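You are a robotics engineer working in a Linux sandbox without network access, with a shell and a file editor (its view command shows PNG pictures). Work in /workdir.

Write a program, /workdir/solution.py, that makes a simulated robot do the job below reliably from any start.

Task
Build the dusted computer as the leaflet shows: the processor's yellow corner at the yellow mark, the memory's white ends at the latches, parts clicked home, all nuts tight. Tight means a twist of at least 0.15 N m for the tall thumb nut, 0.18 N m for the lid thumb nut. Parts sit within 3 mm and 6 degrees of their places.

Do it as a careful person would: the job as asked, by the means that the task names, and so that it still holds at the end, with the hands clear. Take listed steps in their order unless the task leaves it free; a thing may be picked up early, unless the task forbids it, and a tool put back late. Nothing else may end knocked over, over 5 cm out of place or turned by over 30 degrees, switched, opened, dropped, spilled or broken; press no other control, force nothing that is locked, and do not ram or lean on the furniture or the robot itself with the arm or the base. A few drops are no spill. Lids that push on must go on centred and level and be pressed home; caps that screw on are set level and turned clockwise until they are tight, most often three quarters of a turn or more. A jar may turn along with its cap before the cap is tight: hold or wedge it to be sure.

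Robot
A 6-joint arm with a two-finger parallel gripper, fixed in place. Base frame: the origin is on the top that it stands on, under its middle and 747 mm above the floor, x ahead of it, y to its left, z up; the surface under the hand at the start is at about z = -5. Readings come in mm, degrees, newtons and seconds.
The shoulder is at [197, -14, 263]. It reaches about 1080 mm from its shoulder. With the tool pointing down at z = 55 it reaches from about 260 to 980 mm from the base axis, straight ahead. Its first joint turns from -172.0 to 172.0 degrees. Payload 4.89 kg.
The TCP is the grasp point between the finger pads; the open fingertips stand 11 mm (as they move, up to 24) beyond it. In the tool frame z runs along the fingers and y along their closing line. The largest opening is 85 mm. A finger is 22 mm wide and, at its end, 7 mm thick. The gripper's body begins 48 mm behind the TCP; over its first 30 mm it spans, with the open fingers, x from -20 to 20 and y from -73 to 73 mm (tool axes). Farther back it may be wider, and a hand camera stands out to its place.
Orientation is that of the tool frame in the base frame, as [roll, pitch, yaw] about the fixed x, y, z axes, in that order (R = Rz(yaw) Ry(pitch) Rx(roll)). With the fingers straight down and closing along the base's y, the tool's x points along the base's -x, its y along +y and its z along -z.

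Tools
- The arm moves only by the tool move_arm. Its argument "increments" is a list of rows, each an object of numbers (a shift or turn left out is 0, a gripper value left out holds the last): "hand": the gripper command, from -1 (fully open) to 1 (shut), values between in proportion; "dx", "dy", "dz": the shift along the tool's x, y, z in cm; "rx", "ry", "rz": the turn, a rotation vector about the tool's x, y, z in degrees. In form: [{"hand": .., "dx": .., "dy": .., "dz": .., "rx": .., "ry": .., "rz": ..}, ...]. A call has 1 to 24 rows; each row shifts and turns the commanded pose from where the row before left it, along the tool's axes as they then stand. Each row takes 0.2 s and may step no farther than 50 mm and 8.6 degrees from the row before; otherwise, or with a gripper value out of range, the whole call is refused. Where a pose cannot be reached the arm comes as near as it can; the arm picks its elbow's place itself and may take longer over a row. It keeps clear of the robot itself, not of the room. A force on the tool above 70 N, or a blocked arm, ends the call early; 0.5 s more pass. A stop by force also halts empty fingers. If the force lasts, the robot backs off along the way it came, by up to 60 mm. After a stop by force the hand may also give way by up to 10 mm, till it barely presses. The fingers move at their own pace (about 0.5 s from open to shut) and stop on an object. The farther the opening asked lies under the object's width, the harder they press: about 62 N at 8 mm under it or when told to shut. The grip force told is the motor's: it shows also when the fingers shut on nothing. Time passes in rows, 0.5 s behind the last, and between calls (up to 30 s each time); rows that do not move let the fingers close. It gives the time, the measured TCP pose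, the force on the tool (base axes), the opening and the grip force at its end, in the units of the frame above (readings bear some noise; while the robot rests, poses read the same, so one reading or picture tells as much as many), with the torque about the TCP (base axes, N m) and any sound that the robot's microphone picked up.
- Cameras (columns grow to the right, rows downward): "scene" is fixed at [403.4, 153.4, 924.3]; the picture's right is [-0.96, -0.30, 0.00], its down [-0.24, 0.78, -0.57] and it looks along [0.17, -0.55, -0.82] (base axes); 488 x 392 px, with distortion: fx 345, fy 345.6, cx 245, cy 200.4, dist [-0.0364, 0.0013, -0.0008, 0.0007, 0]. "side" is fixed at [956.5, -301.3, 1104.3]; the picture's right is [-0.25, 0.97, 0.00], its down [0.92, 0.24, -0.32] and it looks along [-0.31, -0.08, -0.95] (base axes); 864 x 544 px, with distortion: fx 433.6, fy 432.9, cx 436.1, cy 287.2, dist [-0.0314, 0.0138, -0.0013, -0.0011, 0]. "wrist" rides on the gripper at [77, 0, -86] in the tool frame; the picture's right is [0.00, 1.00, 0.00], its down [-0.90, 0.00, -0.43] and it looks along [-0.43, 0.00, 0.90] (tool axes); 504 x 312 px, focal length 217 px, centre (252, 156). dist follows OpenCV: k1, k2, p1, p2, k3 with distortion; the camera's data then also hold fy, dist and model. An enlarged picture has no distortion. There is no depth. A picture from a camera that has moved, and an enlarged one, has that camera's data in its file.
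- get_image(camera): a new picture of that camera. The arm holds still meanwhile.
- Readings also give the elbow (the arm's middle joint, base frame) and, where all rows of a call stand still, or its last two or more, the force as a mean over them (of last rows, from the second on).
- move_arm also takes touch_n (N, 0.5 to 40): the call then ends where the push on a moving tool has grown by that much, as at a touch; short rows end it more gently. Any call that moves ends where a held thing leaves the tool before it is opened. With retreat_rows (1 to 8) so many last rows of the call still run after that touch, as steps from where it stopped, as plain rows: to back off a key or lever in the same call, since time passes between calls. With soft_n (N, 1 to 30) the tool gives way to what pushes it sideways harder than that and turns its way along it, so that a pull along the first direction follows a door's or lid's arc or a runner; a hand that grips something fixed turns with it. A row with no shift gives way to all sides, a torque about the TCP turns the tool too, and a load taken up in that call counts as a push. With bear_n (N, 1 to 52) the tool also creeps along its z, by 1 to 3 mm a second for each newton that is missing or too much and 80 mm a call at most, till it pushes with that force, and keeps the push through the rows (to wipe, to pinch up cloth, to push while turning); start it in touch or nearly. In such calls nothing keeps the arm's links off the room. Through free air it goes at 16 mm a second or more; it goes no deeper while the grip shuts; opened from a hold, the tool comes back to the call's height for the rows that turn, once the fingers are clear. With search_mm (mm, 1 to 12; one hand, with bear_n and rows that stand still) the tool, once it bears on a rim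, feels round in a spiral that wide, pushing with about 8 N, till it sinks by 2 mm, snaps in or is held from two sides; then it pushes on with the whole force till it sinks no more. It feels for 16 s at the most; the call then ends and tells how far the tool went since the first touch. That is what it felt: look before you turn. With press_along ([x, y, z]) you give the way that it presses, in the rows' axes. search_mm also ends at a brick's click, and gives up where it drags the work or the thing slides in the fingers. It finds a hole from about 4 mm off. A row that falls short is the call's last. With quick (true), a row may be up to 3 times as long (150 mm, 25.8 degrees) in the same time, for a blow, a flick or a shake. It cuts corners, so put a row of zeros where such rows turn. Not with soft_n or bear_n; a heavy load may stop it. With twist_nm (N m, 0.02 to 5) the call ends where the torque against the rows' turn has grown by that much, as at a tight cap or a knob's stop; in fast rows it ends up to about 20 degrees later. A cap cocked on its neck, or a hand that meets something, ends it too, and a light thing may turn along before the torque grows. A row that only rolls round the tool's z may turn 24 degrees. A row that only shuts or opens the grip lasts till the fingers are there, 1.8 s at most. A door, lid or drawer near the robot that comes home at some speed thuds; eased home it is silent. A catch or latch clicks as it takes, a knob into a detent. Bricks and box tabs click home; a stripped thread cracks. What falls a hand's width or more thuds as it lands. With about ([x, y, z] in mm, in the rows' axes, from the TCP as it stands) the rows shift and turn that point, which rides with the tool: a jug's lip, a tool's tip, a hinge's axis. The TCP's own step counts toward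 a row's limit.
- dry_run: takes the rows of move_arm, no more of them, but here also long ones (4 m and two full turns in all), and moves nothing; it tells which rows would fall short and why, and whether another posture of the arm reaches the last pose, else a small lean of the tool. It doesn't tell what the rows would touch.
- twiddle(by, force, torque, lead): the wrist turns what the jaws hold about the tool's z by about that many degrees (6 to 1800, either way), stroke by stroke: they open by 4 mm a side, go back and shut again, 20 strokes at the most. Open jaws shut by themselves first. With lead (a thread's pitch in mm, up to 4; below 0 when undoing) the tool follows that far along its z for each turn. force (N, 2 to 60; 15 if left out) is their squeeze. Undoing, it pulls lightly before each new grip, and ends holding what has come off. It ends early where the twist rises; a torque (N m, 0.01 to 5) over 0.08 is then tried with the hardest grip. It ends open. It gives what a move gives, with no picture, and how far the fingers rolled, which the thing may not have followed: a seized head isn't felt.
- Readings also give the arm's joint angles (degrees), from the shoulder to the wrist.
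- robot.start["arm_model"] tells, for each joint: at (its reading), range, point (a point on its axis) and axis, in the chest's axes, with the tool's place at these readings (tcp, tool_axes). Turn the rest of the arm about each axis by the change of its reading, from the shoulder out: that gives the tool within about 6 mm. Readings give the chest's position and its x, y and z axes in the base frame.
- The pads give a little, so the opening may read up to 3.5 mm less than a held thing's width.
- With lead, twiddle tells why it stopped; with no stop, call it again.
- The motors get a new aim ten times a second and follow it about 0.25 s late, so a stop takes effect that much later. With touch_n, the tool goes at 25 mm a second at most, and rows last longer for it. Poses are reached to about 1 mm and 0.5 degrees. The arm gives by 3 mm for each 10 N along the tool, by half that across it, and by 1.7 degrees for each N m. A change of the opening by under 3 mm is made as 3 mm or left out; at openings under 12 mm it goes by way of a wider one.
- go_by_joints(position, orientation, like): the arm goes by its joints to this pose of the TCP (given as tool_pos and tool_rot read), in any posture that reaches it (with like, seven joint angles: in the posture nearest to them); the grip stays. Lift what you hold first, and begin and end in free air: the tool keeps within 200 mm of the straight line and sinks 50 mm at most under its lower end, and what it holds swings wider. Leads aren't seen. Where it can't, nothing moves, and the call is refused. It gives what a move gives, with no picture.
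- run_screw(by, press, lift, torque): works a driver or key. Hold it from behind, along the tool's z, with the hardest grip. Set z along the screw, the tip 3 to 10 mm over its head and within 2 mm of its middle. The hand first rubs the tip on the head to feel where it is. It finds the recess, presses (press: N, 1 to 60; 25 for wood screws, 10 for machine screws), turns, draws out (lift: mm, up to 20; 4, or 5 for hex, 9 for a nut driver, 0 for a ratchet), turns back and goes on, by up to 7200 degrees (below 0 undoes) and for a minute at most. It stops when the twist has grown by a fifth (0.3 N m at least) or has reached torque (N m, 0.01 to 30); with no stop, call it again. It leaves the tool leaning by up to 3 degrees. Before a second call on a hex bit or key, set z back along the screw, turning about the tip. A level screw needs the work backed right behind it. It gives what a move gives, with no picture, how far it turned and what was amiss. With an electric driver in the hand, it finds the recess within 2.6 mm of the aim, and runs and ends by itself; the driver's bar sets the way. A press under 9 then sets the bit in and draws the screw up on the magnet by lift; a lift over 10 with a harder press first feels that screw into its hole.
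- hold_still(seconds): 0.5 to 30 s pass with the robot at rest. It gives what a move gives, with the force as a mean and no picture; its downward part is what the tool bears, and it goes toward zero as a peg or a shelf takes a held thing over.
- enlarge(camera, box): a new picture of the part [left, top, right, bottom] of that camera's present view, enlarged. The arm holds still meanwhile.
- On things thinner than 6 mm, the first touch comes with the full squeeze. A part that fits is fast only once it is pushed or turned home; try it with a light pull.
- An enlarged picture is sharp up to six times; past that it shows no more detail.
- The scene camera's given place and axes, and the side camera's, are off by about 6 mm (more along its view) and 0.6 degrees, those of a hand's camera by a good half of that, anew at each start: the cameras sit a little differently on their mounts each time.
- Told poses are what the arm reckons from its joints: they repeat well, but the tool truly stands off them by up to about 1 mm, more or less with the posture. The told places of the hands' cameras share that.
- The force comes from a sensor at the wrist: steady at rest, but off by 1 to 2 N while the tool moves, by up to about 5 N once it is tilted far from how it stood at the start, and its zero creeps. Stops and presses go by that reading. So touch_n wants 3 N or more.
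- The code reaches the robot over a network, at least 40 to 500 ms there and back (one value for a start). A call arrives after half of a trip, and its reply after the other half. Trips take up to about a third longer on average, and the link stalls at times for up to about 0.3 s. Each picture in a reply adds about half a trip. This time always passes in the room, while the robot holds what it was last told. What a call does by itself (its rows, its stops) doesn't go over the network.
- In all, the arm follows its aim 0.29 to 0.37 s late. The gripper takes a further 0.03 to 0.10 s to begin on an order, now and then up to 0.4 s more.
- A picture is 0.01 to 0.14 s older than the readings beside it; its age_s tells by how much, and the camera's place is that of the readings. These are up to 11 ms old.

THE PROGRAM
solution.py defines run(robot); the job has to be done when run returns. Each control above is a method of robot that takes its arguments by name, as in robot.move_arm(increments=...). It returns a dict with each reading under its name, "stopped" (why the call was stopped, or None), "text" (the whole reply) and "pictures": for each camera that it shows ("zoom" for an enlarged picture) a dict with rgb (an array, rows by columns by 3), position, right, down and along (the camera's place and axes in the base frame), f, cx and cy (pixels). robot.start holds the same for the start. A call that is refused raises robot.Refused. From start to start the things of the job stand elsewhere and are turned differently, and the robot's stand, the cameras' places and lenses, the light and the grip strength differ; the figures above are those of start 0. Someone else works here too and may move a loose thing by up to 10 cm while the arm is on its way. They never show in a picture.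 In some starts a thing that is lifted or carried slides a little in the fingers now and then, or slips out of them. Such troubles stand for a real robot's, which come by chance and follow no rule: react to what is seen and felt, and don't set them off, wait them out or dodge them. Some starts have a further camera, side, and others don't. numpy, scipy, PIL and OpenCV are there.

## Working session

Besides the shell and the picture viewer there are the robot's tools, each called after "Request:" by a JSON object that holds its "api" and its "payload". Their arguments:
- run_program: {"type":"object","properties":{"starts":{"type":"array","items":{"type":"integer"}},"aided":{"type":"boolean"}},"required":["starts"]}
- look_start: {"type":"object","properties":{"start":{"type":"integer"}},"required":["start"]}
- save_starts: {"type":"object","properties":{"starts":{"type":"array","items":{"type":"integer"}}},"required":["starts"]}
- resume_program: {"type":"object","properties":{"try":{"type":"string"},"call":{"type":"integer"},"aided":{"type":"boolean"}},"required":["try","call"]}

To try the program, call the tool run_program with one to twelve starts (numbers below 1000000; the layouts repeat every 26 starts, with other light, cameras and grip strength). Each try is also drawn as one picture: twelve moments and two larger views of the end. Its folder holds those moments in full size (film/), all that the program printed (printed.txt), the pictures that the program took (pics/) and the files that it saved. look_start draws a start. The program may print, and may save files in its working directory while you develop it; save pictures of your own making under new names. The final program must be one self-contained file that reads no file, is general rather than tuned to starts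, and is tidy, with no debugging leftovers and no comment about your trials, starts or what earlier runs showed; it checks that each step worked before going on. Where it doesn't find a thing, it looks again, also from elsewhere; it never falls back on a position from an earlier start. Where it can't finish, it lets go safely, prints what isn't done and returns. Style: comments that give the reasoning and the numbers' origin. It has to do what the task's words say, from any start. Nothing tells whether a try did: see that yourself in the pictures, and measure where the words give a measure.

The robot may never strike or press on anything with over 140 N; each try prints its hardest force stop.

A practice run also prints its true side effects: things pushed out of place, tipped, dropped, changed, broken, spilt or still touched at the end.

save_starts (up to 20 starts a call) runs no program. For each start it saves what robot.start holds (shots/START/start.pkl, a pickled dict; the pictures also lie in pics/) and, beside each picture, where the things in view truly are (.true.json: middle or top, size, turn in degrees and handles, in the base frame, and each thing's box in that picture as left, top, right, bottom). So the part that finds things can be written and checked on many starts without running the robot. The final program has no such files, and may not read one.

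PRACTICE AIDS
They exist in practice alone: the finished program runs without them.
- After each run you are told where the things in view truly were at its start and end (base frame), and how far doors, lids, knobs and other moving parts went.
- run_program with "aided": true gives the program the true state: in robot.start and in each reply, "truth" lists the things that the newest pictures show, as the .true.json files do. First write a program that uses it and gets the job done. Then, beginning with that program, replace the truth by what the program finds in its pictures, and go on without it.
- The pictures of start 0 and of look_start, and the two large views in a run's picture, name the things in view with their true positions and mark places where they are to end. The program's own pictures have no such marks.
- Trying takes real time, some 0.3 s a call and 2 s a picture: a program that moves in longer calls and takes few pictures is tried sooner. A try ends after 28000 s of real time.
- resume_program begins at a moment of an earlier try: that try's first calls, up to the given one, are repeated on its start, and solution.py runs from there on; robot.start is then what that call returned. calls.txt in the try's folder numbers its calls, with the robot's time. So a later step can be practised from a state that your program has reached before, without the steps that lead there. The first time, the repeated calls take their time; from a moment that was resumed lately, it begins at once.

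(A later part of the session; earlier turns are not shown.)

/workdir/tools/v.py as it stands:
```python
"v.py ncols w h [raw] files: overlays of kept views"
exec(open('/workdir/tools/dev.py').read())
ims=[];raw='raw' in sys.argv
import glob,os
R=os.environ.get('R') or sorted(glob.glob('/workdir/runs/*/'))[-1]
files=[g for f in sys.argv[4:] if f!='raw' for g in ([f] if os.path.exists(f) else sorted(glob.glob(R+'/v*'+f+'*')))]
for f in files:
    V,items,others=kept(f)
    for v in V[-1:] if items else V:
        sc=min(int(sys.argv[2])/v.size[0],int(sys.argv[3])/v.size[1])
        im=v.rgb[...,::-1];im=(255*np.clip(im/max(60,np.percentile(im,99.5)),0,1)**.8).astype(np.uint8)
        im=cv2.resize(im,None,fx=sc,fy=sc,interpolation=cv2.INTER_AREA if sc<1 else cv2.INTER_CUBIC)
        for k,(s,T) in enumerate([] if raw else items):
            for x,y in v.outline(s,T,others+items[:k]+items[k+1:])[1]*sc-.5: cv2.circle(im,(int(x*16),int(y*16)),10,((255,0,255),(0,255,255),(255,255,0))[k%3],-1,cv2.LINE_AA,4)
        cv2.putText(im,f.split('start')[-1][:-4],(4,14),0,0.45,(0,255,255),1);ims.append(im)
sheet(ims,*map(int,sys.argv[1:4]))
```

```bash
cd /workdir && tools/tr 027_start1 725 3 110 | grep -v "check\|round" | awk '/TROUBLE/{t=1} /locate/{t=0} {if(!t || /TROUBLE/) print}'; echo; W=330 tools/tr 027_start1 1057 5 1;  tools/tr 027_start1 1067 2 5
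```

```text
1083 way 8.79 <0 0 42.5|180.0 0 -90.0> <22.0 -75.0 18.0|0 0 180.0>
1084 m 10 t1383 <244.6 -66.1 111.6|-180.0 0.2 92.9> F [0.8 -0.7 0.3] w 85.2 0.1
1086 refit power module <519.0 -103.4 -10.7|-0.1 0 -0.2> sup 0.93 299 merit 0.26 err [0.05 0.62 -0.71] by [0.01 0.88 -0.44 -0.05 0.01 -0.25]
1086 TROUBLE power module the power module was not where it should be
1128 locate power module <518.9 -103.5 -9.8|0.8 0.1 -0.3> sup 0.81 2058 merit 0.61 err [-0.08 0.22 0.18]
1128 way 8.8 <0 0 42.5|180.0 0 -90.0> <22.0 -75.0 18.0|0 0 180.0>
1129 m 24 t1450 <246.2 -65.8 132.8|180.0 1.1 29.9> F [1.0 -0.1 0.3] w 85.2 0
1130 m 8 t1453 <244.5 -67.2 112.2|179.9 -0.1 93.4> F [1.1 -0.2 0.3] w 85.2 0
1132 refit power module <518.8 -103.6 -10.8|-0.4 0.4 -0.2> sup 0.94 299 merit 0.34 err [-0.05 0.56 -0.76] by [-0.05 -0.05 -0.95 -1.19 0.26 0.06]
1133 m 1 t1455 <244.5 -67.2 112.3|179.9 -0.1 93.2> F [1.0 -0.2 0.4] w 56.4 0.1
1134 m 5 touch_n=6 t1458 <245.0 -67.4 65.3|179.9 -0.1 93.2> F [0.5 -0.3 -0.1] w 56.4 0.2
1136 refit power module <518.9 -103.5 -10.9|-0.4 0.4 -0.2> sup 0.95 598 merit 0.26 err [0.03 0.61 -0.89] by [0.07 0.05 -0.13 0.01 0.02 0.01]
1136 TROUBLE power module the power module was not where it should be
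1178 locate power module <519.0 -103.5 -9.8|0.8 0 -0.2> sup 0.81 2044 merit 0.61 err [-0.06 0.26 0.21]
1178 way 8.8 <0 0 42.5|180.0 0 -90.0> <22.0 -75.0 18.0|0 0 180.0>
1179 m 24 t1527 <245.8 -66.2 132.9|-179.8 1.1 30.1> F [1.6 -0.3 0.4] w 85.2 0
1180 m 8 t1530 <244.0 -67.8 112.7|-179.9 0.1 93.2> F [0.7 -0.2 -0.3] w 85.2 0
1182 refit power module <519.0 -103.6 -10.8|-0.4 0.2 -0.3> sup 0.96 299 merit 0.45 err [0.07 0.56 -0.79] by [0.05 -0.09 -1.0 -1.2 0.25 -0.08]
1183 m 1 t1532 <243.9 -67.7 112.8|-179.9 0.1 93.1> F [1.0 -0.1 -0.2] w 56.4 0.1
1184 m 5 touch_n=6 t1535 <245.0 -67.6 64.7|-179.9 0.1 93.1> F [1.5 0.5 -0.1] w 56.4 0
1186 refit power module <519.0 -103.6 -10.6|-0.4 0.2 -0.3> sup 0.96 598 merit 0.38 err [0.06 0.53 -0.58] by [-0.01 -0.03 0.21 0 -0.02 0.01]
1187 m 3 t1538 <244.6 -67.0 64.3|179.8 -0.2 93.1> F [0.4 -0.4 0.5] w 56.4 0.1
1188 m 3 t1539 <244.8 -67.0 65.5|179.8 -0.2 93.1> F [0.7 -0.4 0.1] w 56.4 0.1
1189 m 3 t1541 <243.7 -67.5 65.1|-179.9 0.1 93.1> F [0.7 -0.1 -0.1] w 56.4 0.1
1190 m 3 t1542 <244.1 -68.0 65.0|-179.9 0.1 93.1> F [1.1 -0.5 0.3] w 56.4 0
1191 m 6 touch_n=5 t1544 <244.2 -68.1 41.8|-179.9 0.1 93.1> F [1.5 -0.2 0.7] w 56.4 0
1193 m 1 t1547 <244.1 -68.1 42.2|179.9 -0.1 93.1> F [1.4 -0.4 0.8] w 48.0 50.6
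1194 m 5 touch_n=8 t1548 <244.5 -67.7 24.0|-0.4 0.1 -176.9> F [1.5 -0.3 -0.3] w 48.0 50.2
1195 m 10 t1551 <88.9 -69.3 139.5|-0.2 0.3 -179.1> F [1.7 -0.3 -0.9] w 0 41.4 row 7: the held thing left the tool; the commanded pose is now the measured one
1195 TROUBLE power module it slipped out of the fingers
1236 locate power module <600.8 -112.3 -9.5|0.5 0 1.0> sup 0.75 1957 merit 0.51 err [-0.21 0.52 0.53]
1236 way 222.73 <0 0 42.5|180.0 0 -90.0> <22.0 -75.0 18.0|0 0 180.0>
1237 m 24 t1618 <145.8 -63.5 147.2|-179.9 1.3 31.6> F [0.7 0.5 0.4] w 85.2 0.2
1238 m 8 t1620 <161.8 -63.4 132.7|-179.9 -0.1 94.6> F [1.9 -0.2 0.4] w 85.2 0
1241 refit power module <600.9 -112.9 -9.4|-0.3 -0.3 0.9> sup 0.89 297 merit 0.14 err [-0.16 0.18 0.6] by [0.13 -0.6 0.07 -0.81 -0.26 -0.06]
1241 TROUBLE power module the power module was not where it should be

1527 m 4 bear_n=8 search_mm=3 t2039 <-109.2 -80.8 92.7|-0.4 -0.1 150.8> F [2.0 -0.1 1.4] w 26.0 50.7 the tool went since the first touch: [-11.2, -8.4, -10.0] row 4: it sank and bears again, or is held from two sides; the commanded pose is now the measured one
1527 height 1 -1.28
1528 m 1 t2040 <-108.7 -80.0 120.9|-180.0 -0.3 70.8> F [2.0 -0.3 0.7] w 40.0 0.1
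1529 m 11 t2043 <-120.0 -89.6 162.5|180.0 0.1 140.2> F [2.4 -0.1 0.1] w 40.0 0
1530 m 4 touch_n=6 t2046 <-120.4 -89.7 131.3|179.9 0.2 140.0> F [1.9 0 2.0] w 40.0 0 row 4: TOUCH
1530 TROUBLE lid nut the arm was stopped on its way
1557 m 11 t2069 <-127.5 -12.6 173.4|180.0 -27.5 -83.9> F [0.6 0.1 -0.3] w 85.2 0.1
1561 m 5 t2072 <-120.7 -94.3 190.9|179.8 0.1 -104.2> F [1.9 0.8 -0.2] w 85.2 0.1
1567 m 7 t2076 <-110.3 -85.9 191.3|180.0 -4.8 -154.1> F [1.5 0.6 0.3] w 85.2 0.1
1572 check frame <758.4 -188.0 -12.2|0 0 176.5> sup 0.53 850 merit 0 err [-1.64 -4.02 -2.2]
1572 check processor <796.9 -208.0 11.9|0 0 176.7> sup 0 0 merit 0 err [-2.13 -4.01 0.35]
1572 check heat sink <797.3 -207.4 15.8|-1.9 0.4 177.1> sup 0 0 merit 0 err [-1.87 -3.86 -0.18]
1572 check lid <758.7 -187.2 80.1|-0.2 0 176.5> sup 0.36 3205 merit 0 err [-0.32 -4.2 0.07]
```

```bash
cd /workdir && n=$(grep -n "===== lid real" runs/027_start1/log.txt | head -1 | cut -d: -f1); W=190 tools/tr 027_start1 1052 $((1052-n)) 0; R=runs/027_start1 python3 tools/v.py 3 600 400 149*seat 15[0-2]*seat 14*built 1241_look; ls runs/027_start1/v1[45]*
```

```text
1373 way 144.89 <0 9.3 27.3|180.0 -45.0 -90.0> <0 0 90.0|0 0 0>
1374 m 24 t1815 <-245.9 16.3 187.2|149.1 -11.6 -87.9> F [3.4 0.3 -1.3] w 85.2 0
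1375 m 12 t1818 <-314.2 -4.8 97.6|179.7 -45.0 -156.1> F [2.8 1.0 -1.3] w 85.2 0.1
1376 refit lid <1083.2 -193.2 -9.6|0 0 110.2> sup 0.89 445 merit 0.88 err [0.15 0.77 0.41] by [1.84 -1.41 0.07 0 0 -0.04]
1377 m 5 touch_n=6 t1823 <-315.1 -7.3 49.9|179.7 -45.0 -156.1> F [3.0 0.8 -0.5] w 85.2 0.1
1378 refit lid <1083.1 -193.4 -9.8|0 0 110.2> sup 0.93 930 merit 0.92 err [0.1 0.58 0.15] by [-0.15 0.12 -0.25 0 0 0.03]
1379 m 3 t1826 <-315.0 -7.4 49.2|179.7 -45.0 -156.2> F [3.0 1.4 -0.3] w 85.2 0.1
1380 m 3 t1828 <-315.5 -7.1 48.8|179.7 -44.9 -156.2> F [3.8 0.8 -1.3] w 85.2 0.1
1381 m 3 t1829 <-314.8 -6.2 48.8|-179.6 -44.8 -156.6> F [2.6 0 -1.2] w 85.2 0.2
1382 m 3 t1831 <-314.8 -6.3 49.7|-179.9 -45.3 -156.9> F [3.3 0.7 -1.7] w 85.2 0
1383 m 3 t1832 <-314.8 -6.3 49.2|-179.9 -45.3 -156.4> F [3.2 0.9 -0.6] w 85.2 0.1
1384 m 3 t1834 <-314.9 -6.3 49.2|-179.8 -44.7 -156.8> F [3.2 1.1 -1.5] w 85.2 0
1385 m 3 t1835 <-314.9 -6.4 49.2|-179.8 -45.1 -156.7> F [1.7 1.0 -1.1] w 85.2 0
1386 m 6 touch_n=5 t1837 <-315.4 -7.2 27.2|-179.8 -45.1 -156.6> F [2.8 2.2 -1.1] w 85.2 0.1
1387 m 3 t1839 <-315.0 -6.6 27.7|-179.8 -45.1 -156.7> F [3.5 1.7 -2.0] w 85.2 0
1389 m 1 t1841 <-315.0 -6.3 27.7|-179.9 -45.2 -156.6> F [4.0 1.0 -1.2] w 80.0 50.5
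1390 m 5 touch_n=8 t1843 <-323.4 -10.8 24.2|0.3 -0.1 -66.5> F [2.7 1.3 -4.5] w 80.0 50.6
1391 m 20 t1848 <-0.2 0.4 133.6|0.2 0.2 0.1> F [1.1 -0.5 -2.8] w 80.0 50.5
1396 refit lid <758.9 -184.8 124.5|0.2 0.2 176.8> sup 0.72 500 merit 0.67 err [-1.15 0.29 -0.53] by [0.32 -0.45 0.02 0 -0.02 -0.03]
1396 refit lid <759.0 -185.1 124.5|0 0.2 176.8> sup 0.83 500 merit 0.77 err [-0.99 -0.11 -0.54] by [0.01 -0.27 -0.26 0.01 0.2 -0.02]
1396 refit frame <759.1 -184.2 -9.7|0 0 176.6> sup 0.81 713 merit 0.41 err [-0.95 0.79 0.3] by [0.63 -0.72 0.21 0 0 -0.04]
1397 m 5 touch_n=4 t1855 <0.8 -0.4 108.8|0 0.2 0.1> F [1.3 -0.6 -2.6] w 80.0 50.2
1402 refit lid <758.3 -183.6 99.5|0 0.2 176.8> sup 0.85 500 merit 0.84 err [-0.77 -0.61 -0.54] by [0.01 -0.14 0 0 -0.01 -0.01]
1402 refit lid <758.2 -183.6 99.5|0 0.2 176.8> sup 0.85 500 merit 0.84 err [-0.8 -0.6 -0.49] by [0.04 -0.16 -0.03 0 -0.04 0]
1402 refit frame <759.1 -184.3 -9.5|0 0 176.6> sup 0.74 608 merit 0.53 err [-0.85 0.71 0.48] by [-0.11 0.08 0.18 0 0 0.01]
1403 m 3 t1861 <0 0 107.2|0.1 -0.5 0.1> F [1.3 -1.3 -2.6] w 80.0 50.4
1404 m 3 t1862 <-0.2 0.4 107.0|0.2 0.1 -0.2> F [1.8 -0.5 -3.8] w 80.0 50.5
1405 m 3 t1864 <0.1 0 107.2|-0.1 -0.2 -0.1> F [1.4 -0.7 -2.6] w 80.0 50.0
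1406 m 3 t1865 <0.1 -0.4 107.5|0 -0.1 -0.1> F [1.7 0.3 -2.7] w 80.0 50.7
1407 m 3 t1867 <0.3 0.7 106.8|0 -0.1 -0.2> F [1.3 0.1 -2.7] w 80.0 50.1
1408 m 3 t1868 <0.4 0 107.1|0 -0.1 -0.1> F [1.5 -0.8 -2.5] w 80.0 50.7
1409 m 22 touch_n=3.5 t1873 <-0.1 -0.5 90.0|-0.2 0 -0.1> F [1.0 -1.1 -1.8] w 80.0 51.0 row 21: TOUCH
1409 height 0 -0.01
1410 m 1 t1874 <-0.6 8.7 117.5|-179.9 -45.2 -90.1> F [1.4 -1.5 0.5] w 85.2 0
1411 m 7 touch_n=5 t1877 <-0.4 8.8 167.3|-179.9 -45.1 -90.1> F [1.6 0.4 0.4] w 85.2 0.1
1416 refit lid <758.8 -183.6 80.4|-0.2 0.1 176.5> sup 0.91 459 merit 0.86 err [-1.19 0.33 0.36] by [0.36 -0.65 -0.12 -0.2 0.11 -0.1]
1416 refit lid <759.0 -183.2 80.7|0.5 0 176.6> sup 0.92 457 merit 0.88 err [-0.96 0.96 0.67] by [0.2 -1.13 0.19 0.48 -0.02 -0.01]
1416 way 1.65 <0 0 28.5|-180.0 0 120.0> <120.0 90.0 94.0|0 0 150.0>
1417 m 11 t1884 <260.8 -155.0 97.2|-180.0 0.3 -56.3> F [2.3 -0.1 0.1] w 85.2 0.1
1420 refit lid nut <507.4 -14.0 -9.5|0 0 0.1> sup 0.99 169 merit 0.99 err [-0.61 0 -0.02] by [-1.0 -0.76 0.17 0.01 0 0]
1421 m 1 t1887 <260.9 -155.1 97.5|179.9 0.3 -56.3> F [2.2 -0.1 0.5] w 40.0 0
1422 m 5 touch_n=6 t1890 <261.4 -155.5 50.9|-179.9 -0.3 -56.3> F [2.5 0.5 0] w 40.0 0.1
1425 refit lid nut <507.4 -14.0 -9.5|0 0 0.1> sup 0.99 338 merit 0.99 err [-0.61 0 0.02] by [0 0 0.04 0.01 0 0.02]
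1426 m 3 t1894 <261.4 -155.5 50.8|-179.9 -0.2 -56.7> F [1.8 0.5 -0.5] w 40.0 0.1
1427 m 6 touch_n=5 t1896 <261.4 -155.5 28.6|-179.9 -0.2 -56.7> F [1.6 0 0.3] w 40.0 0.1
1429 m 1 t1898 <261.4 -155.5 28.8|179.9 0.3 -56.7> F [1.6 -0.1 -0.5] w 26.0 50.8
1430 m 5 touch_n=8 t1899 <261.2 -155.3 24.6|0 0 -176.7> F [1.9 1.0 -0.6] w 26.0 50.6
1431 m 9 t1902 <120.5 90.5 134.1|0.1 -0.2 150.0> F [2.6 0.1 -0.4] w 25.6 50.6
1438 refit lid nut <633.7 -267.2 123.7|0 -0.2 -33.3> sup 0.31 113 merit 0.31 err [-0.29 0.79 -4.75] by [0.26 0.11 0 0 0 0]
1438 refit frame <760.0 -184.5 -9.5|0 0 176.6> sup 0.88 16 merit 0 err [0.01 0.48 0.48] by [-0.87 0.18 0 0 0 0]
1439 m 6 touch_n=4 t1908 <119.9 90.2 108.8|0.3 0 150.1> F [2.0 0.8 -0.2] w 25.6 50.7
1446 refit lid nut <635.1 -267.5 99.0|0.3 0 -33.3> sup 1.0 112 merit 1.0 err [0.11 0.44 -0.49] by [0.02 -0.01 -0.01 0 0 0]
1446 refit frame <760.0 -184.5 -9.5|0 0 176.6> sup 0 0 merit 0 err [0.01 0.48 0.48] by [0 0 0 0 0 0]
1447 m 3 t1913 <120.1 90.5 106.6|0 0 150.1> F [2.4 0.6 -0.6] w 25.6 50.9
1448 m 3 t1915 <120.0 90.5 107.5|0 0 150.1> F [2.1 0.9 -0.1] w 25.6 50.5
1449 m 3 t1916 <120.0 90.5 107.4|0 0 150.1> F [2.2 0.9 -0.1] w 25.6 50.8
1450 m 3 t1917 <119.5 89.9 107.0|0 0 150.1> F [2.2 0.4 -0.4] w 25.6 51.0
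1451 m 3 t1919 <120.5 89.6 106.7|0 0 150.1> F [1.6 1.0 -0.2] w 25.6 50.1
1452 m 3 t1920 <120.3 89.5 107.4|0 0 150.1> F [1.8 0.6 -0.3] w 25.6 50.5
1453 m 3 t1922 <119.6 90.2 107.1|0 0 150.1> F [2.6 0.4 -0.8] w 25.6 50.7
1454 m 3 t1923 <119.6 90.2 107.1|0 0 150.1> F [2.0 0.1 -0.9] w 25.6 51.2
1455 m 18 touch_n=3.5 t1927 <120.5 90.3 97.1|0 0.1 150.2> F [1.8 0.4 -0.1] w 25.6 51.0 row 13: TOUCH
1455 height 0 3.1
1456 m 1 t1928 <120.2 89.2 122.3|-179.9 0.6 -89.8> F [1.9 0.6 -0.1] w 39.6 0.1
1457 m 10 twist_nm=0.3 t1931 <120.1 89.2 122.1|179.6 -0.5 120.3> F [1.9 0.4 -0.6] w 39.6 0.2
1458 m 1 t1932 <119.1 90.0 122.9|179.9 0.1 119.7> F [2.3 0.5 -1.1] w 39.6 0.1
1459 m 3 t1933 <119.8 89.6 122.8|179.9 0.1 119.7> F [2.0 -0.3 -0.2] w 39.6 0
1460 m 1 t1935 <120.3 89.8 123.0|179.8 0.2 120.1> F [4.1 0.6 0.2] w 27.6 50.8
1461 m 16 bear_n=3 twist_nm=0.3 t1939 <120.7 89.9 122.0|179.8 0 159.8> F [3.9 2.5 2.4] w 27.6 50.8
1461 twist 0.05 320.0
1462 m 1 t1940 <120.8 89.9 121.9|179.8 0 159.6> F [1.4 0.9 -1.0] w 40.4 0
1463 m 14 twist_nm=0.3 t1944 <120.4 89.8 120.5|-179.9 0 120.7> F [2.4 0.4 -0.3] w 40.4 0
1464 m 1 t1945 <120.5 90.0 122.6|-179.9 0 119.7> F [2.1 0.1 -1.2] w 40.4 0
1465 m 1 t1946 <120.7 89.9 122.6|-179.9 0.1 119.7> F [2.2 -0.7 -0.3] w 27.2 50.9
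1466 m 16 bear_n=3 twist_nm=0.3 t1950 <120.5 89.8 121.5|180.0 0.1 159.6> F [5.2 -1.8 3.7] w 27.2 50.7
1466 twist 0.02 320.2
1467 m 1 t1952 <120.5 89.8 121.5|-179.9 0.1 159.4> F [2.0 0.5 -0.1] w 40.0 0.1
1468 m 14 twist_nm=0.3 t1956 <119.8 90.6 120.7|179.9 0.2 120.4> F [1.9 0.2 -0.2] w 40.0 0.1
1469 m 1 t1957 <120.2 88.8 122.0|180.0 -0.3 120.2> F [2.2 0.7 -0.1] w 40.0 0.1
1470 m 3 t1958 <120.2 90.1 122.2|-179.9 -0.3 120.2> F [1.5 0.1 -0.1] w 40.0 0.1
1471 m 1 t1959 <120.3 90.1 122.4|-179.9 -0.3 120.2> F [1.8 0.8 0.4] w 26.0 50.8
1472 m 9 bear_n=3 twist_nm=0.3 t1962 <120.7 89.5 121.9|179.9 -0.2 -59.8> F [5.8 -2.0 3.2] w 26.0 51.1
1472 twist 0.05 179.9
1473 m 1 t1964 <120.7 89.5 121.8|179.9 -0.2 -59.9> F [1.8 0.3 -0.1] w 40.0 0.1
1474 m 7 touch_n=5 t1967 <120.3 90.2 169.8|179.9 -0.2 -59.9> F [2.1 -0.1 -0.6] w 40.0 0
1475 m 1 t1968 <120.3 90.2 169.8|179.8 0.2 -59.9> F [2.0 0.3 -0.1] w 85.2 0
1478 refit lid nut <634.3 -267.2 84.8|0.1 0.1 -33.4> sup 0.98 169 merit 0.98 err [-0.68 -0.25 -0.75] by [-0.6 -0.25 0.27 0.1 0.12 0]
1478 way 4.32 <0 0 28.5|180.0 0 -80.0> <-120.0 -90.0 94.0|0 0 150.0>
1479 m 21 t1975 <329.0 -26.8 97.9|-179.6 -0.2 103.3> F [1.9 0.2 -0.5] w 85.2 0.1
1482 refit lid nut <432.5 -140.7 -9.7|0 0 0.1> sup 0.99 169 merit 0.99 err [-0.5 0.33 -0.19] by [-0.1 -1.56 0 0 0 0]
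1483 m 1 t1978 <328.8 -26.7 98.0|-179.6 -0.2 103.2> F [1.9 -0.2 -0.5] w 40.0 0.1
1484 m 5 touch_n=6 t1981 <329.3 -24.5 50.1|-179.9 -0.3 103.2> F [1.6 0.1 0.5] w 40.4 0
1487 refit lid nut <432.6 -140.7 -9.6|0 0 0.1> sup 0.99 338 merit 0.99 err [-0.41 0.34 -0.05] by [0.09 0.01 0.14 -0.01 0 0.03]
1488 m 3 t1985 <329.0 -24.3 49.9|179.9 -0.4 103.3> F [2.2 -0.2 0.1] w 40.0 0
1489 m 3 t1986 <328.8 -24.5 50.4|-180.0 0.1 103.4> F [1.8 0.8 -0.3] w 40.0 0
1490 m 3 t1987 <329.1 -25.1 50.0|-180.0 0.1 103.4> F [1.7 0.7 -0.6] w 40.0 0.1
1491 m 3 t1989 <329.5 -25.2 50.7|-180.0 0.1 103.4> F [1.9 0.8 -0.2] w 40.0 0
1492 m 3 t1990 <328.6 -24.4 50.9|-180.0 0.1 103.4> F [2.5 1.0 0.5] w 40.0 0
1493 m 3 t1992 <329.4 -24.8 50.7|-180.0 0.1 103.4> F [2.5 0.6 -0.1] w 40.0 0
1494 m 6 touch_n=5 t1994 <329.2 -24.7 28.1|-180.0 0.2 103.4> F [2.2 0.7 -0.7] w 40.0 0
1496 m 1 t1996 <329.2 -24.7 28.2|-180.0 0.1 103.9> F [1.4 0.9 -0.5] w 27.2 51.4
1497 m 5 touch_n=8 t1997 <329.4 -25.0 24.8|0.1 0 -176.1> F [2.3 -0.3 -0.4] w 27.2 50.9
1498 m 18 t2002 <-119.6 -91.4 133.3|-0.2 0 150.3> F [1.6 0 0.2] w 26.0 50.5
1505 refit lid nut <885.6 -99.6 123.3|-0.2 -0.1 -33.1> sup 1.0 116 merit 1.0 err [0.57 0.39 -2.21] by [-1.14 -0.27 -0.02 0 0 0]
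1505 refit frame <757.9 -188.1 -9.5|0 0 176.6> sup 0.81 16 merit 0 err [-2.07 -4.15 0.46] by [1.86 3.75 -0.02 0 0 0]
1506 m 6 touch_n=4 t2009 <-120.3 -89.9 108.5|-0.2 0 149.8> F [1.6 0 -0.4] w 26.0 50.7
1513 refit lid nut <882.7 -105.3 99.1|-0.2 -0.1 -33.6> sup 0.99 115 merit 0.99 err [0.74 0.77 -1.37] by [-0.08 0.06 -0.01 0 -0.01 0]
1513 refit frame <757.9 -188.1 -9.5|0 0 176.6> sup 0 0 merit 0 err [-2.07 -4.15 0.46] by [0 0 0 0 0 0]
1514 m 3 t2014 <-119.9 -90.2 107.6|-0.2 0 149.9> F [1.8 -0.2 0.4] w 26.0 51.2
1515 m 3 t2016 <-119.9 -90.1 107.2|-0.2 0 149.9> F [1.7 0.6 0.2] w 26.0 50.2
1516 m 18 touch_n=3.5 t2018 <-119.8 -90.1 102.8|-0.2 0 149.9> F [1.7 0.6 0.5] w 26.0 50.9 row 8: TOUCH
1516 height 0 8.81
1517 m 2 touch_n=8 t2019 <-120.3 -90.2 108.6|0.2 -0.2 150.4> F [2.1 0.8 -0.7] w 26.0 50.9
1524 refit lid nut <883.0 -105.3 98.9|0.3 -0.2 -33.0> sup 0.96 115 merit 0.96 err [0 0.65 -1.64] by [0.02 -0.01 -0.01 0 -0.01 0]
1524 refit frame <757.9 -188.1 -9.5|0 0 176.6> sup 0 0 merit 0 err [-2.07 -4.15 0.46] by [0 0 0 0 0 0]
1525 m 3 t2024 <-120.1 -90.0 106.4|0.2 -0.2 150.0> F [2.0 0.4 -0.4] w 26.0 50.9
1526 m 17 touch_n=3.5 t2026 <-120.1 -90.0 102.5|0.2 -0.2 150.0> F [1.7 0.6 0.5] w 26.0 51.1 row 8: TOUCH
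1527 m 4 bear_n=8 search_mm=3 t2039 <-109.2 -80.8 92.7|-0.4 -0.1 150.8> F [2.0 -0.1 1.4] w 26.0 50.7 the tool went since the first touch: [-11.2, -8.4, -10.0] row 4: it sank and bears again,
runs/027_start1/v1402_seat.pkl
runs/027_start1/v1416_built.pkl
runs/027_start1/v1420_look.pkl
runs/027_start1/v1425_look.pkl
runs/027_start1/v1428_before.pkl
runs/027_start1/v1438_seat.pkl
runs/027_start1/v1446_seat.pkl
runs/027_start1/v1478_built.pkl
runs/027_start1/v1482_look.pkl
runs/027_start1/v1487_look.pkl
runs/027_start1/v1495_before.pkl
runs/027_start1/v1505_seat.pkl
runs/027_start1/v1513_seat.pkl
runs/027_start1/v1524_seat.pkl
runs/027_start1/v1572_stock.pkl
runs/027_start1/v1574_look.pkl
runs/027_start1/v1577_look.pkl
runs/027_start1/v1580_before.pkl
```

View /workdir/out/m.png

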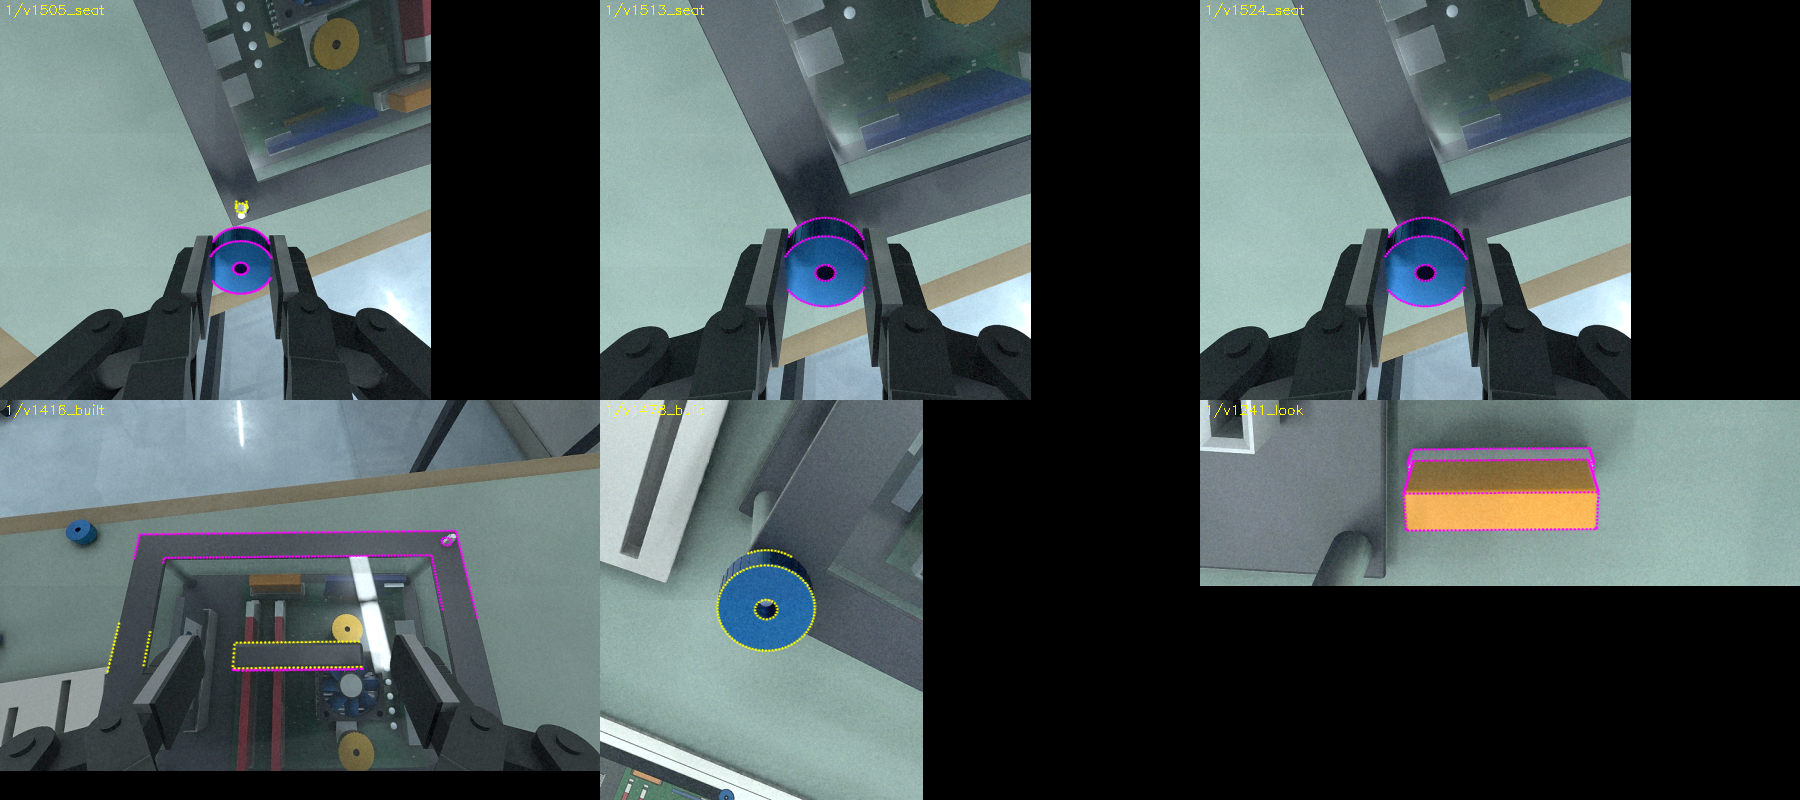

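```bash
cd /workdir && f() { grep -v " m 3 t\|check\|round"; }; W=170 tools/tr 027_start6 624 12 0 | f; echo ...; W=200 tools/tr 027_start6 684 42 1 | f; echo; R=runs/027_start6 python3 tools/v.py 4 450 330 079*look 08[4-8]*seat 11[4-8]*seat 112*look 113*before; ls runs/027_start6/v0[78]* runs/027_start6/v11* | xargs -n1 basename | tr '\n' ' '
```

```text
785 m 1 t959 <-59.6 -71.1 73.7|-179.9 -0.2 -0.3> F [0.4 0 0.6] w 16.8 0
786 m 7 touch_n=5 t962 <-60.1 -71.2 123.1|-179.9 -0.2 -0.3> F [0.1 -0.1 0.1] w 16.8 0.1
787 m 1 t963 <-60.1 -71.1 123.0|-179.9 -0.2 -0.3> F [0.3 -0.4 0] w 85.3 0
787 way 21.89 <0 19.5 20.3|0 -80.0 90.0> <438.6 -405.2 4.9|90.0 0 -150.0>
788 m 13 t968 <310.9 98.3 93.5|179.9 -10.0 -69.1> F [-0.7 0.1 1.1] w 85.3 0
790 refit power module <482.2 -342.2 3.8|90.0 0 -152.4> sup 0.92 287 merit 0.53 err [0.84 -1.28 -1.16] by [-0.11 -2.39 -1.06 0 0 -0.23]
791 m 1 t970 <310.8 98.3 93.4|179.9 -9.9 -69.6> F [-0.3 0.2 0.6] w 59.2 0.1
792 m 5 touch_n=6 t973 <311.6 96.5 44.2|179.9 -9.9 -69.6> F [-0.5 0.1 0.5] w 58.8 0.1
795 refit power module <482.2 -342.2 4.0|90.0 0 -152.4> sup 0.92 565 merit 0.54 err [0.84 -1.26 -0.96] by [0 -0.02 0.21 -0.01 0 0.01]
797 m 6 touch_n=5 t978 <311.1 96.5 32.7|179.8 -10.0 -69.6> F [-0.6 0.5 1.2] w 59.2 0.1 row 6: TOUCH
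797 TROUBLE power module the fingers met something beside it
...
838 refit power module <482.1 -341.8 5.2|90.9 0.1 -152.5> sup 1.0 268 merit 0.95 err [0.78 -0.83 -0.05] by [-0.48 -0.21 -0.33 0.85 0.05 0.05]
839 m 1 t1018 <308.4 102.0 94.9|179.5 -39.9 -69.3> F [-1.6 1.7 0.8] w 59.2 0
840 m 5 touch_n=6 t1020 <307.6 102.0 46.2|179.5 -39.9 -69.3> F [-1.4 1.7 0.9] w 58.8 0.1
843 refit power module <482.1 -341.8 5.5|91.9 0.2 -152.5> sup 1.0 730 merit 0.93 err [0.82 -0.87 -0.13] by [-0.02 0.14 -0.08 1.02 0.08 0]
849 m 6 touch_n=5 t1031 <308.1 101.9 25.6|179.9 -40.3 -69.5> F [-1.0 1.8 0.4] w 59.2 0.1
851 m 1 t1033 <307.8 102.4 26.3|179.7 -40.1 -69.4> F [-0.9 0.8 3.6] w 48.0 69.9
852 m 5 touch_n=8 t1034 <302.9 115.3 29.1|92.0 0.2 20.4> F [-1.4 1.3 -0.5] w 48.0 69.3
853 m 4 t1037 <354.9 172.3 75.3|90.2 0.1 22.9> F [-1.4 1.3 0] w 48.0 69.8
858 refit power module <437.5 -404.6 75.7|90.2 0 -150.1> sup 0.93 321 merit 0.65 err [-0.44 -0.96 -0.31] by [0.39 0.82 0.01 0 0 0.21]
859 m 14 touch_n=4 t1044 <355.9 173.0 10.5|90.2 0 22.8> F [-1.3 1.2 -0.2] w 48.0 69.5
860 m 10 touch_n=3.5 t1046 <355.7 173.3 5.1|90.2 0.1 22.7> F [-1.3 1.4 0.8] w 48.0 69.7 row 9: TOUCH
860 height 0 0.12
861 m 1 t1047 <361.4 161.9 26.0|179.8 -41.8 -66.9> F [-1.1 1.6 0.4] w 59.6 0.1
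862 m 7 touch_n=5 t1050 <361.6 161.1 76.0|179.8 -41.8 -66.9> F [-1.0 1.5 0.2] w 59.6 0.1
863 m 1 t1051 <361.6 161.2 76.3|179.8 -41.8 -66.9> F [-1.0 1.7 0.3] w 85.3 0
863 way 91.48 <0 20.4 32.3|180.0 -55.0 -90.0> <488.4 -410.1 -0.1|0 0 120.0>
864 m 20 t1056 <368.6 143.1 96.3|179.9 34.9 -67.2> F [2.3 -1.0 0.9] w 85.3 0.1
867 refit power module <436.6 -407.1 4.7|90.0 0 -149.6> sup 0.87 309 merit 0.65 err [0.52 -1.56 -0.28] by [0.97 0.67 -0.24 0.02 0 0.55]
868 m 1 t1059 <368.6 142.8 95.8|-179.5 35.0 -66.9> F [2.2 -1.1 0.8] w 59.2 0.1
869 m 5 touch_n=6 t1062 <369.3 143.9 47.8|-179.5 35.0 -66.4> F [2.2 -1.2 0.9] w 59.2 0
871 refit power module <436.5 -406.8 5.0|90.0 0 -149.5> sup 0.77 606 merit 0.63 err [0.4 -1.34 -0.02] by [-0.01 -0.25 0.26 0.02 0 0.12]
875 m 6 touch_n=5 t1069 <369.1 144.6 25.9|180.0 34.8 -66.6> F [2.2 -1.4 0.9] w 59.2 0.1
877 m 1 t1071 <369.2 144.7 26.3|-179.8 35.3 -66.5> F [1.4 -1.3 3.5] w 48.0 69.3
878 m 5 touch_n=8 t1073 <356.7 173.7 29.2|89.9 -0.2 23.3> F [2.3 -1.4 -0.7] w 48.0 69.3
879 m 23 t1079 <304.4 183.3 70.3|0 0.2 -67.0> F [0.6 0.9 -0.2] w 48.0 69.6
884 refit power module <489.0 -410.1 69.8|0.1 0.3 120.2> sup 0.75 253 merit 0.55 err [0 -1.05 -0.21] by [-0.12 0.8 0 0 -0.03 -0.11]
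885 m 14 touch_n=4 t1085 <304.7 182.9 5.5|-0.2 0.2 -66.8> F [0.3 0.9 0.2] w 48.0 69.3
886 m 10 touch_n=3.5 t1086 <304.7 183.0 5.4|-0.2 0.2 -66.8> F [0.4 1.2 0.6] w 48.0 70.1 row 4: TOUCH
886 height 0 5.39
886 TROUBLE power module it does not go into its place

v0704_seat.pkl v0712_seat.pkl v0724_seat.pkl v0744_look.pkl v0749_look.pkl v0753_before.pkl v0763_seat.pkl v0771_seat.pkl v0790_look.pkl v0795_look.pkl v0835_stock.pkl v0838_look.pkl v0843_look.pkl v0850_before.pkl v0858_seat.pkl v0867_look.pkl v0871_look.pkl v0876_before.pkl v0884_seat.pkl v1101_seat.pkl v1106_seat.pkl v1120_seat.pkl v1135_seat.pkl v1145_seat.pkl v1158_seat.pkl v1173_seat.pkl 
```

View /workdir/out/m.png

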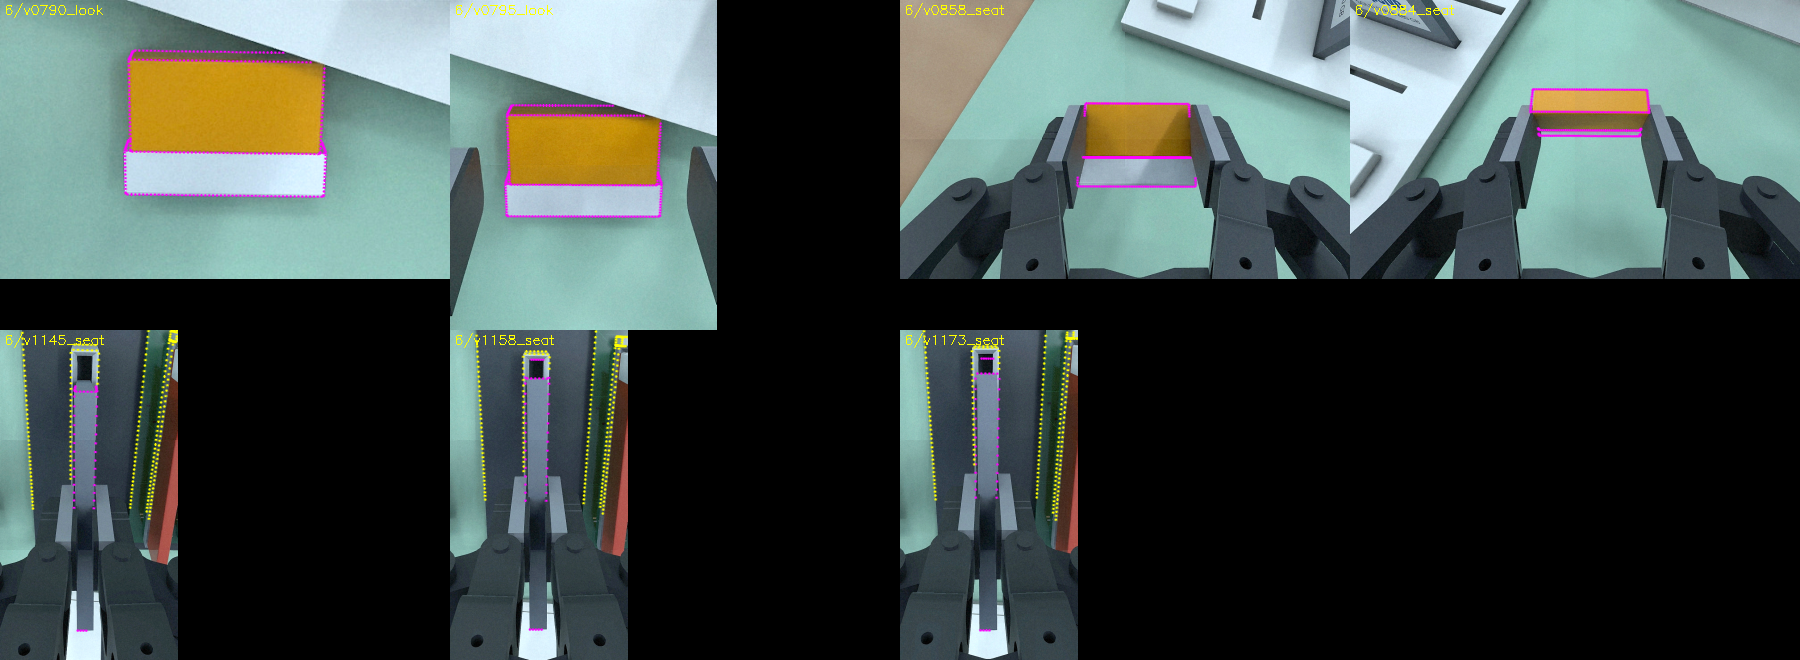

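```bash
cd /workdir && f() { grep -v " m 3 t\|check\|round"; }; n=$(grep -n "===== drive real" runs/027_start6/log.txt | head -1 | cut -d: -f1); ALL=1 W=175 tools/tr 027_start6 895 $((895-n)) 0 | f | sed 's/ w [0-9. ]*/ /; s/ merit [0-9.]*//' | head -62; grep -n "height" runs/027_start6/log.txt | tail -18 | cut -d: -f2 | tr '\n' ';'
```

```text
1075 way 1.37 <0 0 74.7|180.0 0 -90.0> <94.0 0 12.0|0 0 0>
1076 m 23 t1307 <271.4 -1.2 147.0|-180.0 -0.3 -87.2> F [-0.6 -0.3 0.3] 
1077 refit holder <483.8 -223.0 0.7|0 0 -170.0> sup 0.91 687 err [0.8 -0.95 1.16] by [-2.77 -0.31 0.47 0 -0.01 0.01]
1080 refit drive <503.0 -220.3 2.9|0.4 -0.1 -169.9> sup 0.98 167 err [0 -1.07 -0.11] by [-0.01 0.25 0.47 -0.06 -0.05 -0.03]
1081 m 1 t1311 <271.4 -1.2 147.0|179.9 -0.2 -87.2> F [-0.2 -0.4 0.2] 
1082 m 5 touch_n=6 t1313 <268.3 -1.0 106.6|179.9 -0.2 -87.2> F [0.4 -0.2 0.5] 
1085 refit drive <502.8 -220.3 2.8|0.4 -0.4 -170.0> sup 0.94 291 err [-0.01 -1.06 -0.18] by [0.17 -0.02 -0.07 -0.01 -0.26 -0.08]
1090 m 8 touch_n=5 t1323 <268.6 -1.6 79.0|179.9 -0.1 -86.9> F [0.1 -0.2 0.5] 
1092 m 1 t1324 <268.5 -1.5 79.1|179.9 -0.1 -87.0> F [-0.3 0 0.5] 
1093 m 5 touch_n=8 t1326 <268.7 -1.9 28.0|0.4 0.1 3.1> F [0.1 -0.2 -0.9] 
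1094 m 6 t1329 <94.0 0.9 72.2|0.1 0 0> F [0.3 -0.4 -0.3] 
1101 refit drive <676.1 -201.1 71.8|0.1 0 -173.0> sup 0.81 73 err [0.14 -1.05 -0.19] by [0.35 -0.1 0 0 0 0.14]
1101 refit drive <676.2 -200.7 74.5|0.1 0 -172.8> sup 0.89 72 err [0.24 -0.57 2.49] by [0.85 0.06 -2.69 0 -0.07 -0.02]
1101 refit drive <676.3 -200.6 74.9|0.2 0 -172.8> sup 0.89 72 err [0.26 -0.49 2.93] by [0.95 0.09 -3.12 0 -0.11 -0.05]
1101 refit frame <768.9 -188.3 -0.3|0 0 -173.0> sup 0.84 779 err [-0.07 -0.26 -0.26] by [0.66 -0.7 0.43 0.01 0 -0.09]
1102 m 8 touch_n=4 t1335 <94.2 0.6 36.6|0.1 0 0.1> F [0 0.1 0] 
1106 refit drive <674.8 -200.6 36.5|0.2 0 -172.8> sup 0.78 72 err [-0.21 -0.53 2.51] by [-0.03 -0.03 0 0 -0.01 -0.01]
1106 refit drive <674.4 -198.0 36.0|-1.7 0 -173.0> sup 0.9 79 err [-0.42 0.95 2.0] by [0.88 -0.06 0.56 -0.01 1.86 0.19]
1106 refit drive <674.4 -198.0 36.0|-1.7 0 -173.0> sup 0.9 79 err [-0.42 0.95 2.0] by [0.88 -0.06 0.56 -0.01 1.86 0.19]
1106 refit frame <768.7 -188.1 -0.2|0 0 -172.9> sup 0.92 238 err [-0.3 -0.09 -0.24] by [0.2 -0.16 0.02 0 0 0.02]
1115 m 24 touch_n=3.5 t1351 <93.8 -0.7 31.9|-0.1 0 -0.1> F [0.2 -0.7 0.6] row 6: TOUCH
1115 height 0 19.9
1116 m 2 touch_n=8 t1352 <93.9 1.0 36.7|0.2 -0.4 0.4> F [0.5 -0.1 -0.4] 
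1120 refit drive <675.1 -200.8 36.6|0.2 -0.4 -172.4> sup 0.72 79 err [-0.65 1.41 2.57] by [0.01 -0.27 0 0 0 -0.12]
1120 refit drive <675.2 -197.6 38.8|-1.3 -0.4 -172.7> sup 0.82 84 err [-0.48 3.59 4.78] by [1.57 0.16 -2.19 0 1.58 0.13]
1120 refit drive <675.2 -197.6 38.8|-1.3 -0.4 -172.7> sup 0.82 84 err [-0.48 3.59 4.78] by [1.58 0.16 -2.2 0 1.58 0.13]
1120 refit frame <768.9 -188.2 -0.1|0 0 -172.9> sup 0.91 244 err [-0.11 -0.24 -0.06] by [-0.17 0.17 0.18 0 0 0]
1128 m 24 touch_n=3.5 t1365 <94.2 -0.1 33.4|0.1 -0.1 0> F [0.1 -0.6 1.2] row 4: TOUCH
1129 m 4 bear_n=8 search_mm=3 t1382 <93.6 -6.0 27.3|0.7 0.7 -2.2> F [-0.2 -3.0 9.6] the tool went since the first touch: [-1.9, 6.4, -5.8]
1129 height 1 15.32
1130 m 1 t1383 <93.6 -6.0 27.3|0.7 0.9 -2.1> F [-2.4 -0.9 2.4] 
1135 refit drive <674.6 -199.9 35.7|-0.5 -0.1 -174.7> sup 0.61 85 err [-0.3 4.76 3.69] by [-0.08 0.23 0 0 0 0.11]
1135 refit drive <674.8 -201.4 38.2|2.4 -0.1 -174.7> sup 0.8 70 err [-0.3 5.12 6.17] by [1.02 0.26 -2.72 0 -2.94 0.12]
1135 refit drive <674.8 -201.4 38.2|2.4 -0.1 -174.7> sup 0.8 70 err [-0.3 5.13 6.18] by [1.02 0.26 -2.72 0 -2.93 0.11]
1135 refit frame <768.8 -188.3 -0.1|0 0 -172.9> sup 0.96 240 err [0.82 -0.3 -0.09] by [0.08 0.06 -0.03 0 0 0.01]
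1138 m 24 touch_n=3.5 t1391 <93.7 0.6 34.1|0.1 -0.1 -0.1> F [-0.2 -0.5 0.6] row 4: TOUCH
1139 m 4 bear_n=8 search_mm=3 t1408 <93.0 -4.4 30.5|-0.2 0.6 -0.6> F [3.3 -3.1 6.6] the tool went since the first touch: [-0.7, 4.7, -3.5]
1139 height 2 18.49
1140 m 1 t1409 <93.3 -4.4 30.4|0 0.9 -0.3> F [3.1 -0.8 1.6] 
1141 m 2 touch_n=8 t1410 <93.0 -0.1 36.2|-0.2 -0.2 0.2> F [0.4 -0.9 -0.3] 
1145 refit drive <676.3 -199.9 36.1|0 -0.2 -172.6> sup 0.59 70 err [-0.59 6.1 6.07] by [-0.13 0.1 0 0 0 -0.1]
1145 refit drive <676.8 -205.9 34.4|4.9 -0.1 -172.7> sup 0.91 47 err [-0.55 3.08 4.28] by [-1.92 -0.26 1.42 0 -4.91 -0.05]
1145 refit drive <676.7 -204.1 30.7|2.9 -0.1 -172.6> sup 0.93 54 err [-0.49 3.69 0.64] by [-1.82 -0.1 5.19 0 -2.98 -0.13]
1145 refit frame <768.7 -188.6 -0.4|0 0 -173.1> sup 0.93 229 err [0.66 -0.56 -0.38] by [0.19 0.02 -0.29 0 0 -0.14]
1150 m 24 touch_n=3.5 t1419 <94.0 -1.1 33.3|0 0 -0.1> F [-0.2 -0.3 0.5] row 5: TOUCH
1151 m 4 bear_n=8 search_mm=3 t1437 <93.7 -0.5 27.0|1.6 -0.9 -1.6> F [7.3 -0.1 10.0] the tool went since the first touch: [0.9, 1.4, -5.8]
1151 height 3 15.05
1152 m 2 t1438 <93.6 -1.1 27.1|1.5 -0.4 -1.5> F [3.7 0.1 3.7] 
1153 m 1 t1439 <93.8 -1.6 27.3|1.2 -0.4 -1.6> F [2.8 0.5 1.5] 
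1158 refit drive <675.7 -198.7 36.7|-0.5 0.5 -173.0> sup 0.71 52 err [-0.57 4.92 3.7] by [0.64 -0.22 0 0 0 -0.08]
1158 refit drive <675.5 -198.4 40.9|0.3 0.5 -173.0> sup 0.96 48 err [-0.77 5.71 7.86] by [2.06 -0.29 -4.09 0 -0.82 -0.17]
1158 refit drive <675.6 -198.4 40.9|0.3 0.5 -172.9> sup 0.94 47 err [-0.76 5.71 7.87] by [2.06 -0.28 -4.1 0 -0.81 -0.17]
1158 refit frame <768.7 -188.3 -0.3|0 0 -172.9> sup 0.96 226 err [0.66 -0.27 -0.31] by [-0.03 -0.07 0.08 0 0 0.13]
1166 m 24 touch_n=3.5 t1453 <94.3 1.7 33.8|0 0.1 0> F [0.4 0.1 0.4] row 4: TOUCH
1167 m 4 bear_n=8 search_mm=3 t1471 <93.8 -3.3 30.7|0 0.7 -1.9> F [4.2 -7.5 9.4] the tool went since the first touch: [-1.2, 4.7, -3.1]
1167 height 4 18.67
1168 m 1 t1472 <93.9 -3.2 30.9|-0.2 0.6 -1.9> F [0.7 -3.7 2.0] 
1169 m 2 touch_n=8 t1473 <93.4 0.3 36.5|-0.4 0.5 -1.0> F [0.8 -0.1 -0.8] 
1173 refit drive <675.7 -199.9 36.1|-0.3 0.5 -173.7> sup 0.78 46 err [-0.63 7.95 8.11] by [0.59 0.21 0 0 0 -0.19]
1173 refit drive <675.8 -201.2 37.1|0.9 0.5 -173.7> sup 0.95 44 err [-0.59 7.27 9.12] by [0.25 0.17 -1.15 0 -1.16 -0.14]
1173 refit drive <675.4 -198.7 39.0|-0.9 0.5 -173.7> sup 0.9 48 err [-0.83 8.74 10.98] by [1.57 0.11 -2.72 0 0.59 -0.15]
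1173 refit frame <768.8 -188.3 -0.3|0 0 -172.9> sup 0.94 214 err [0.75 0.73 -0.32] by [-0.08 0.03 -0.01 0 0 0.02]
1115 height 0 19.90;1129 height 1 15.32;1139 height 2 18.49;1151 height 3 15.05;1167 height 4 18.67;1179 height 5 18.51;1240 height 0 19.87;1248 height 1 17.12;1262 height 2 18.97;1272 height 3 22.12;1283 height 4 22.05;1300 height 5 19.07;1360 height 0 -0.23;1397 height 0 1.39;1437 height 0 -0.38;1482 height 0 2.78;1529 height 0 -0.45;1568 height 0 3.39;
```

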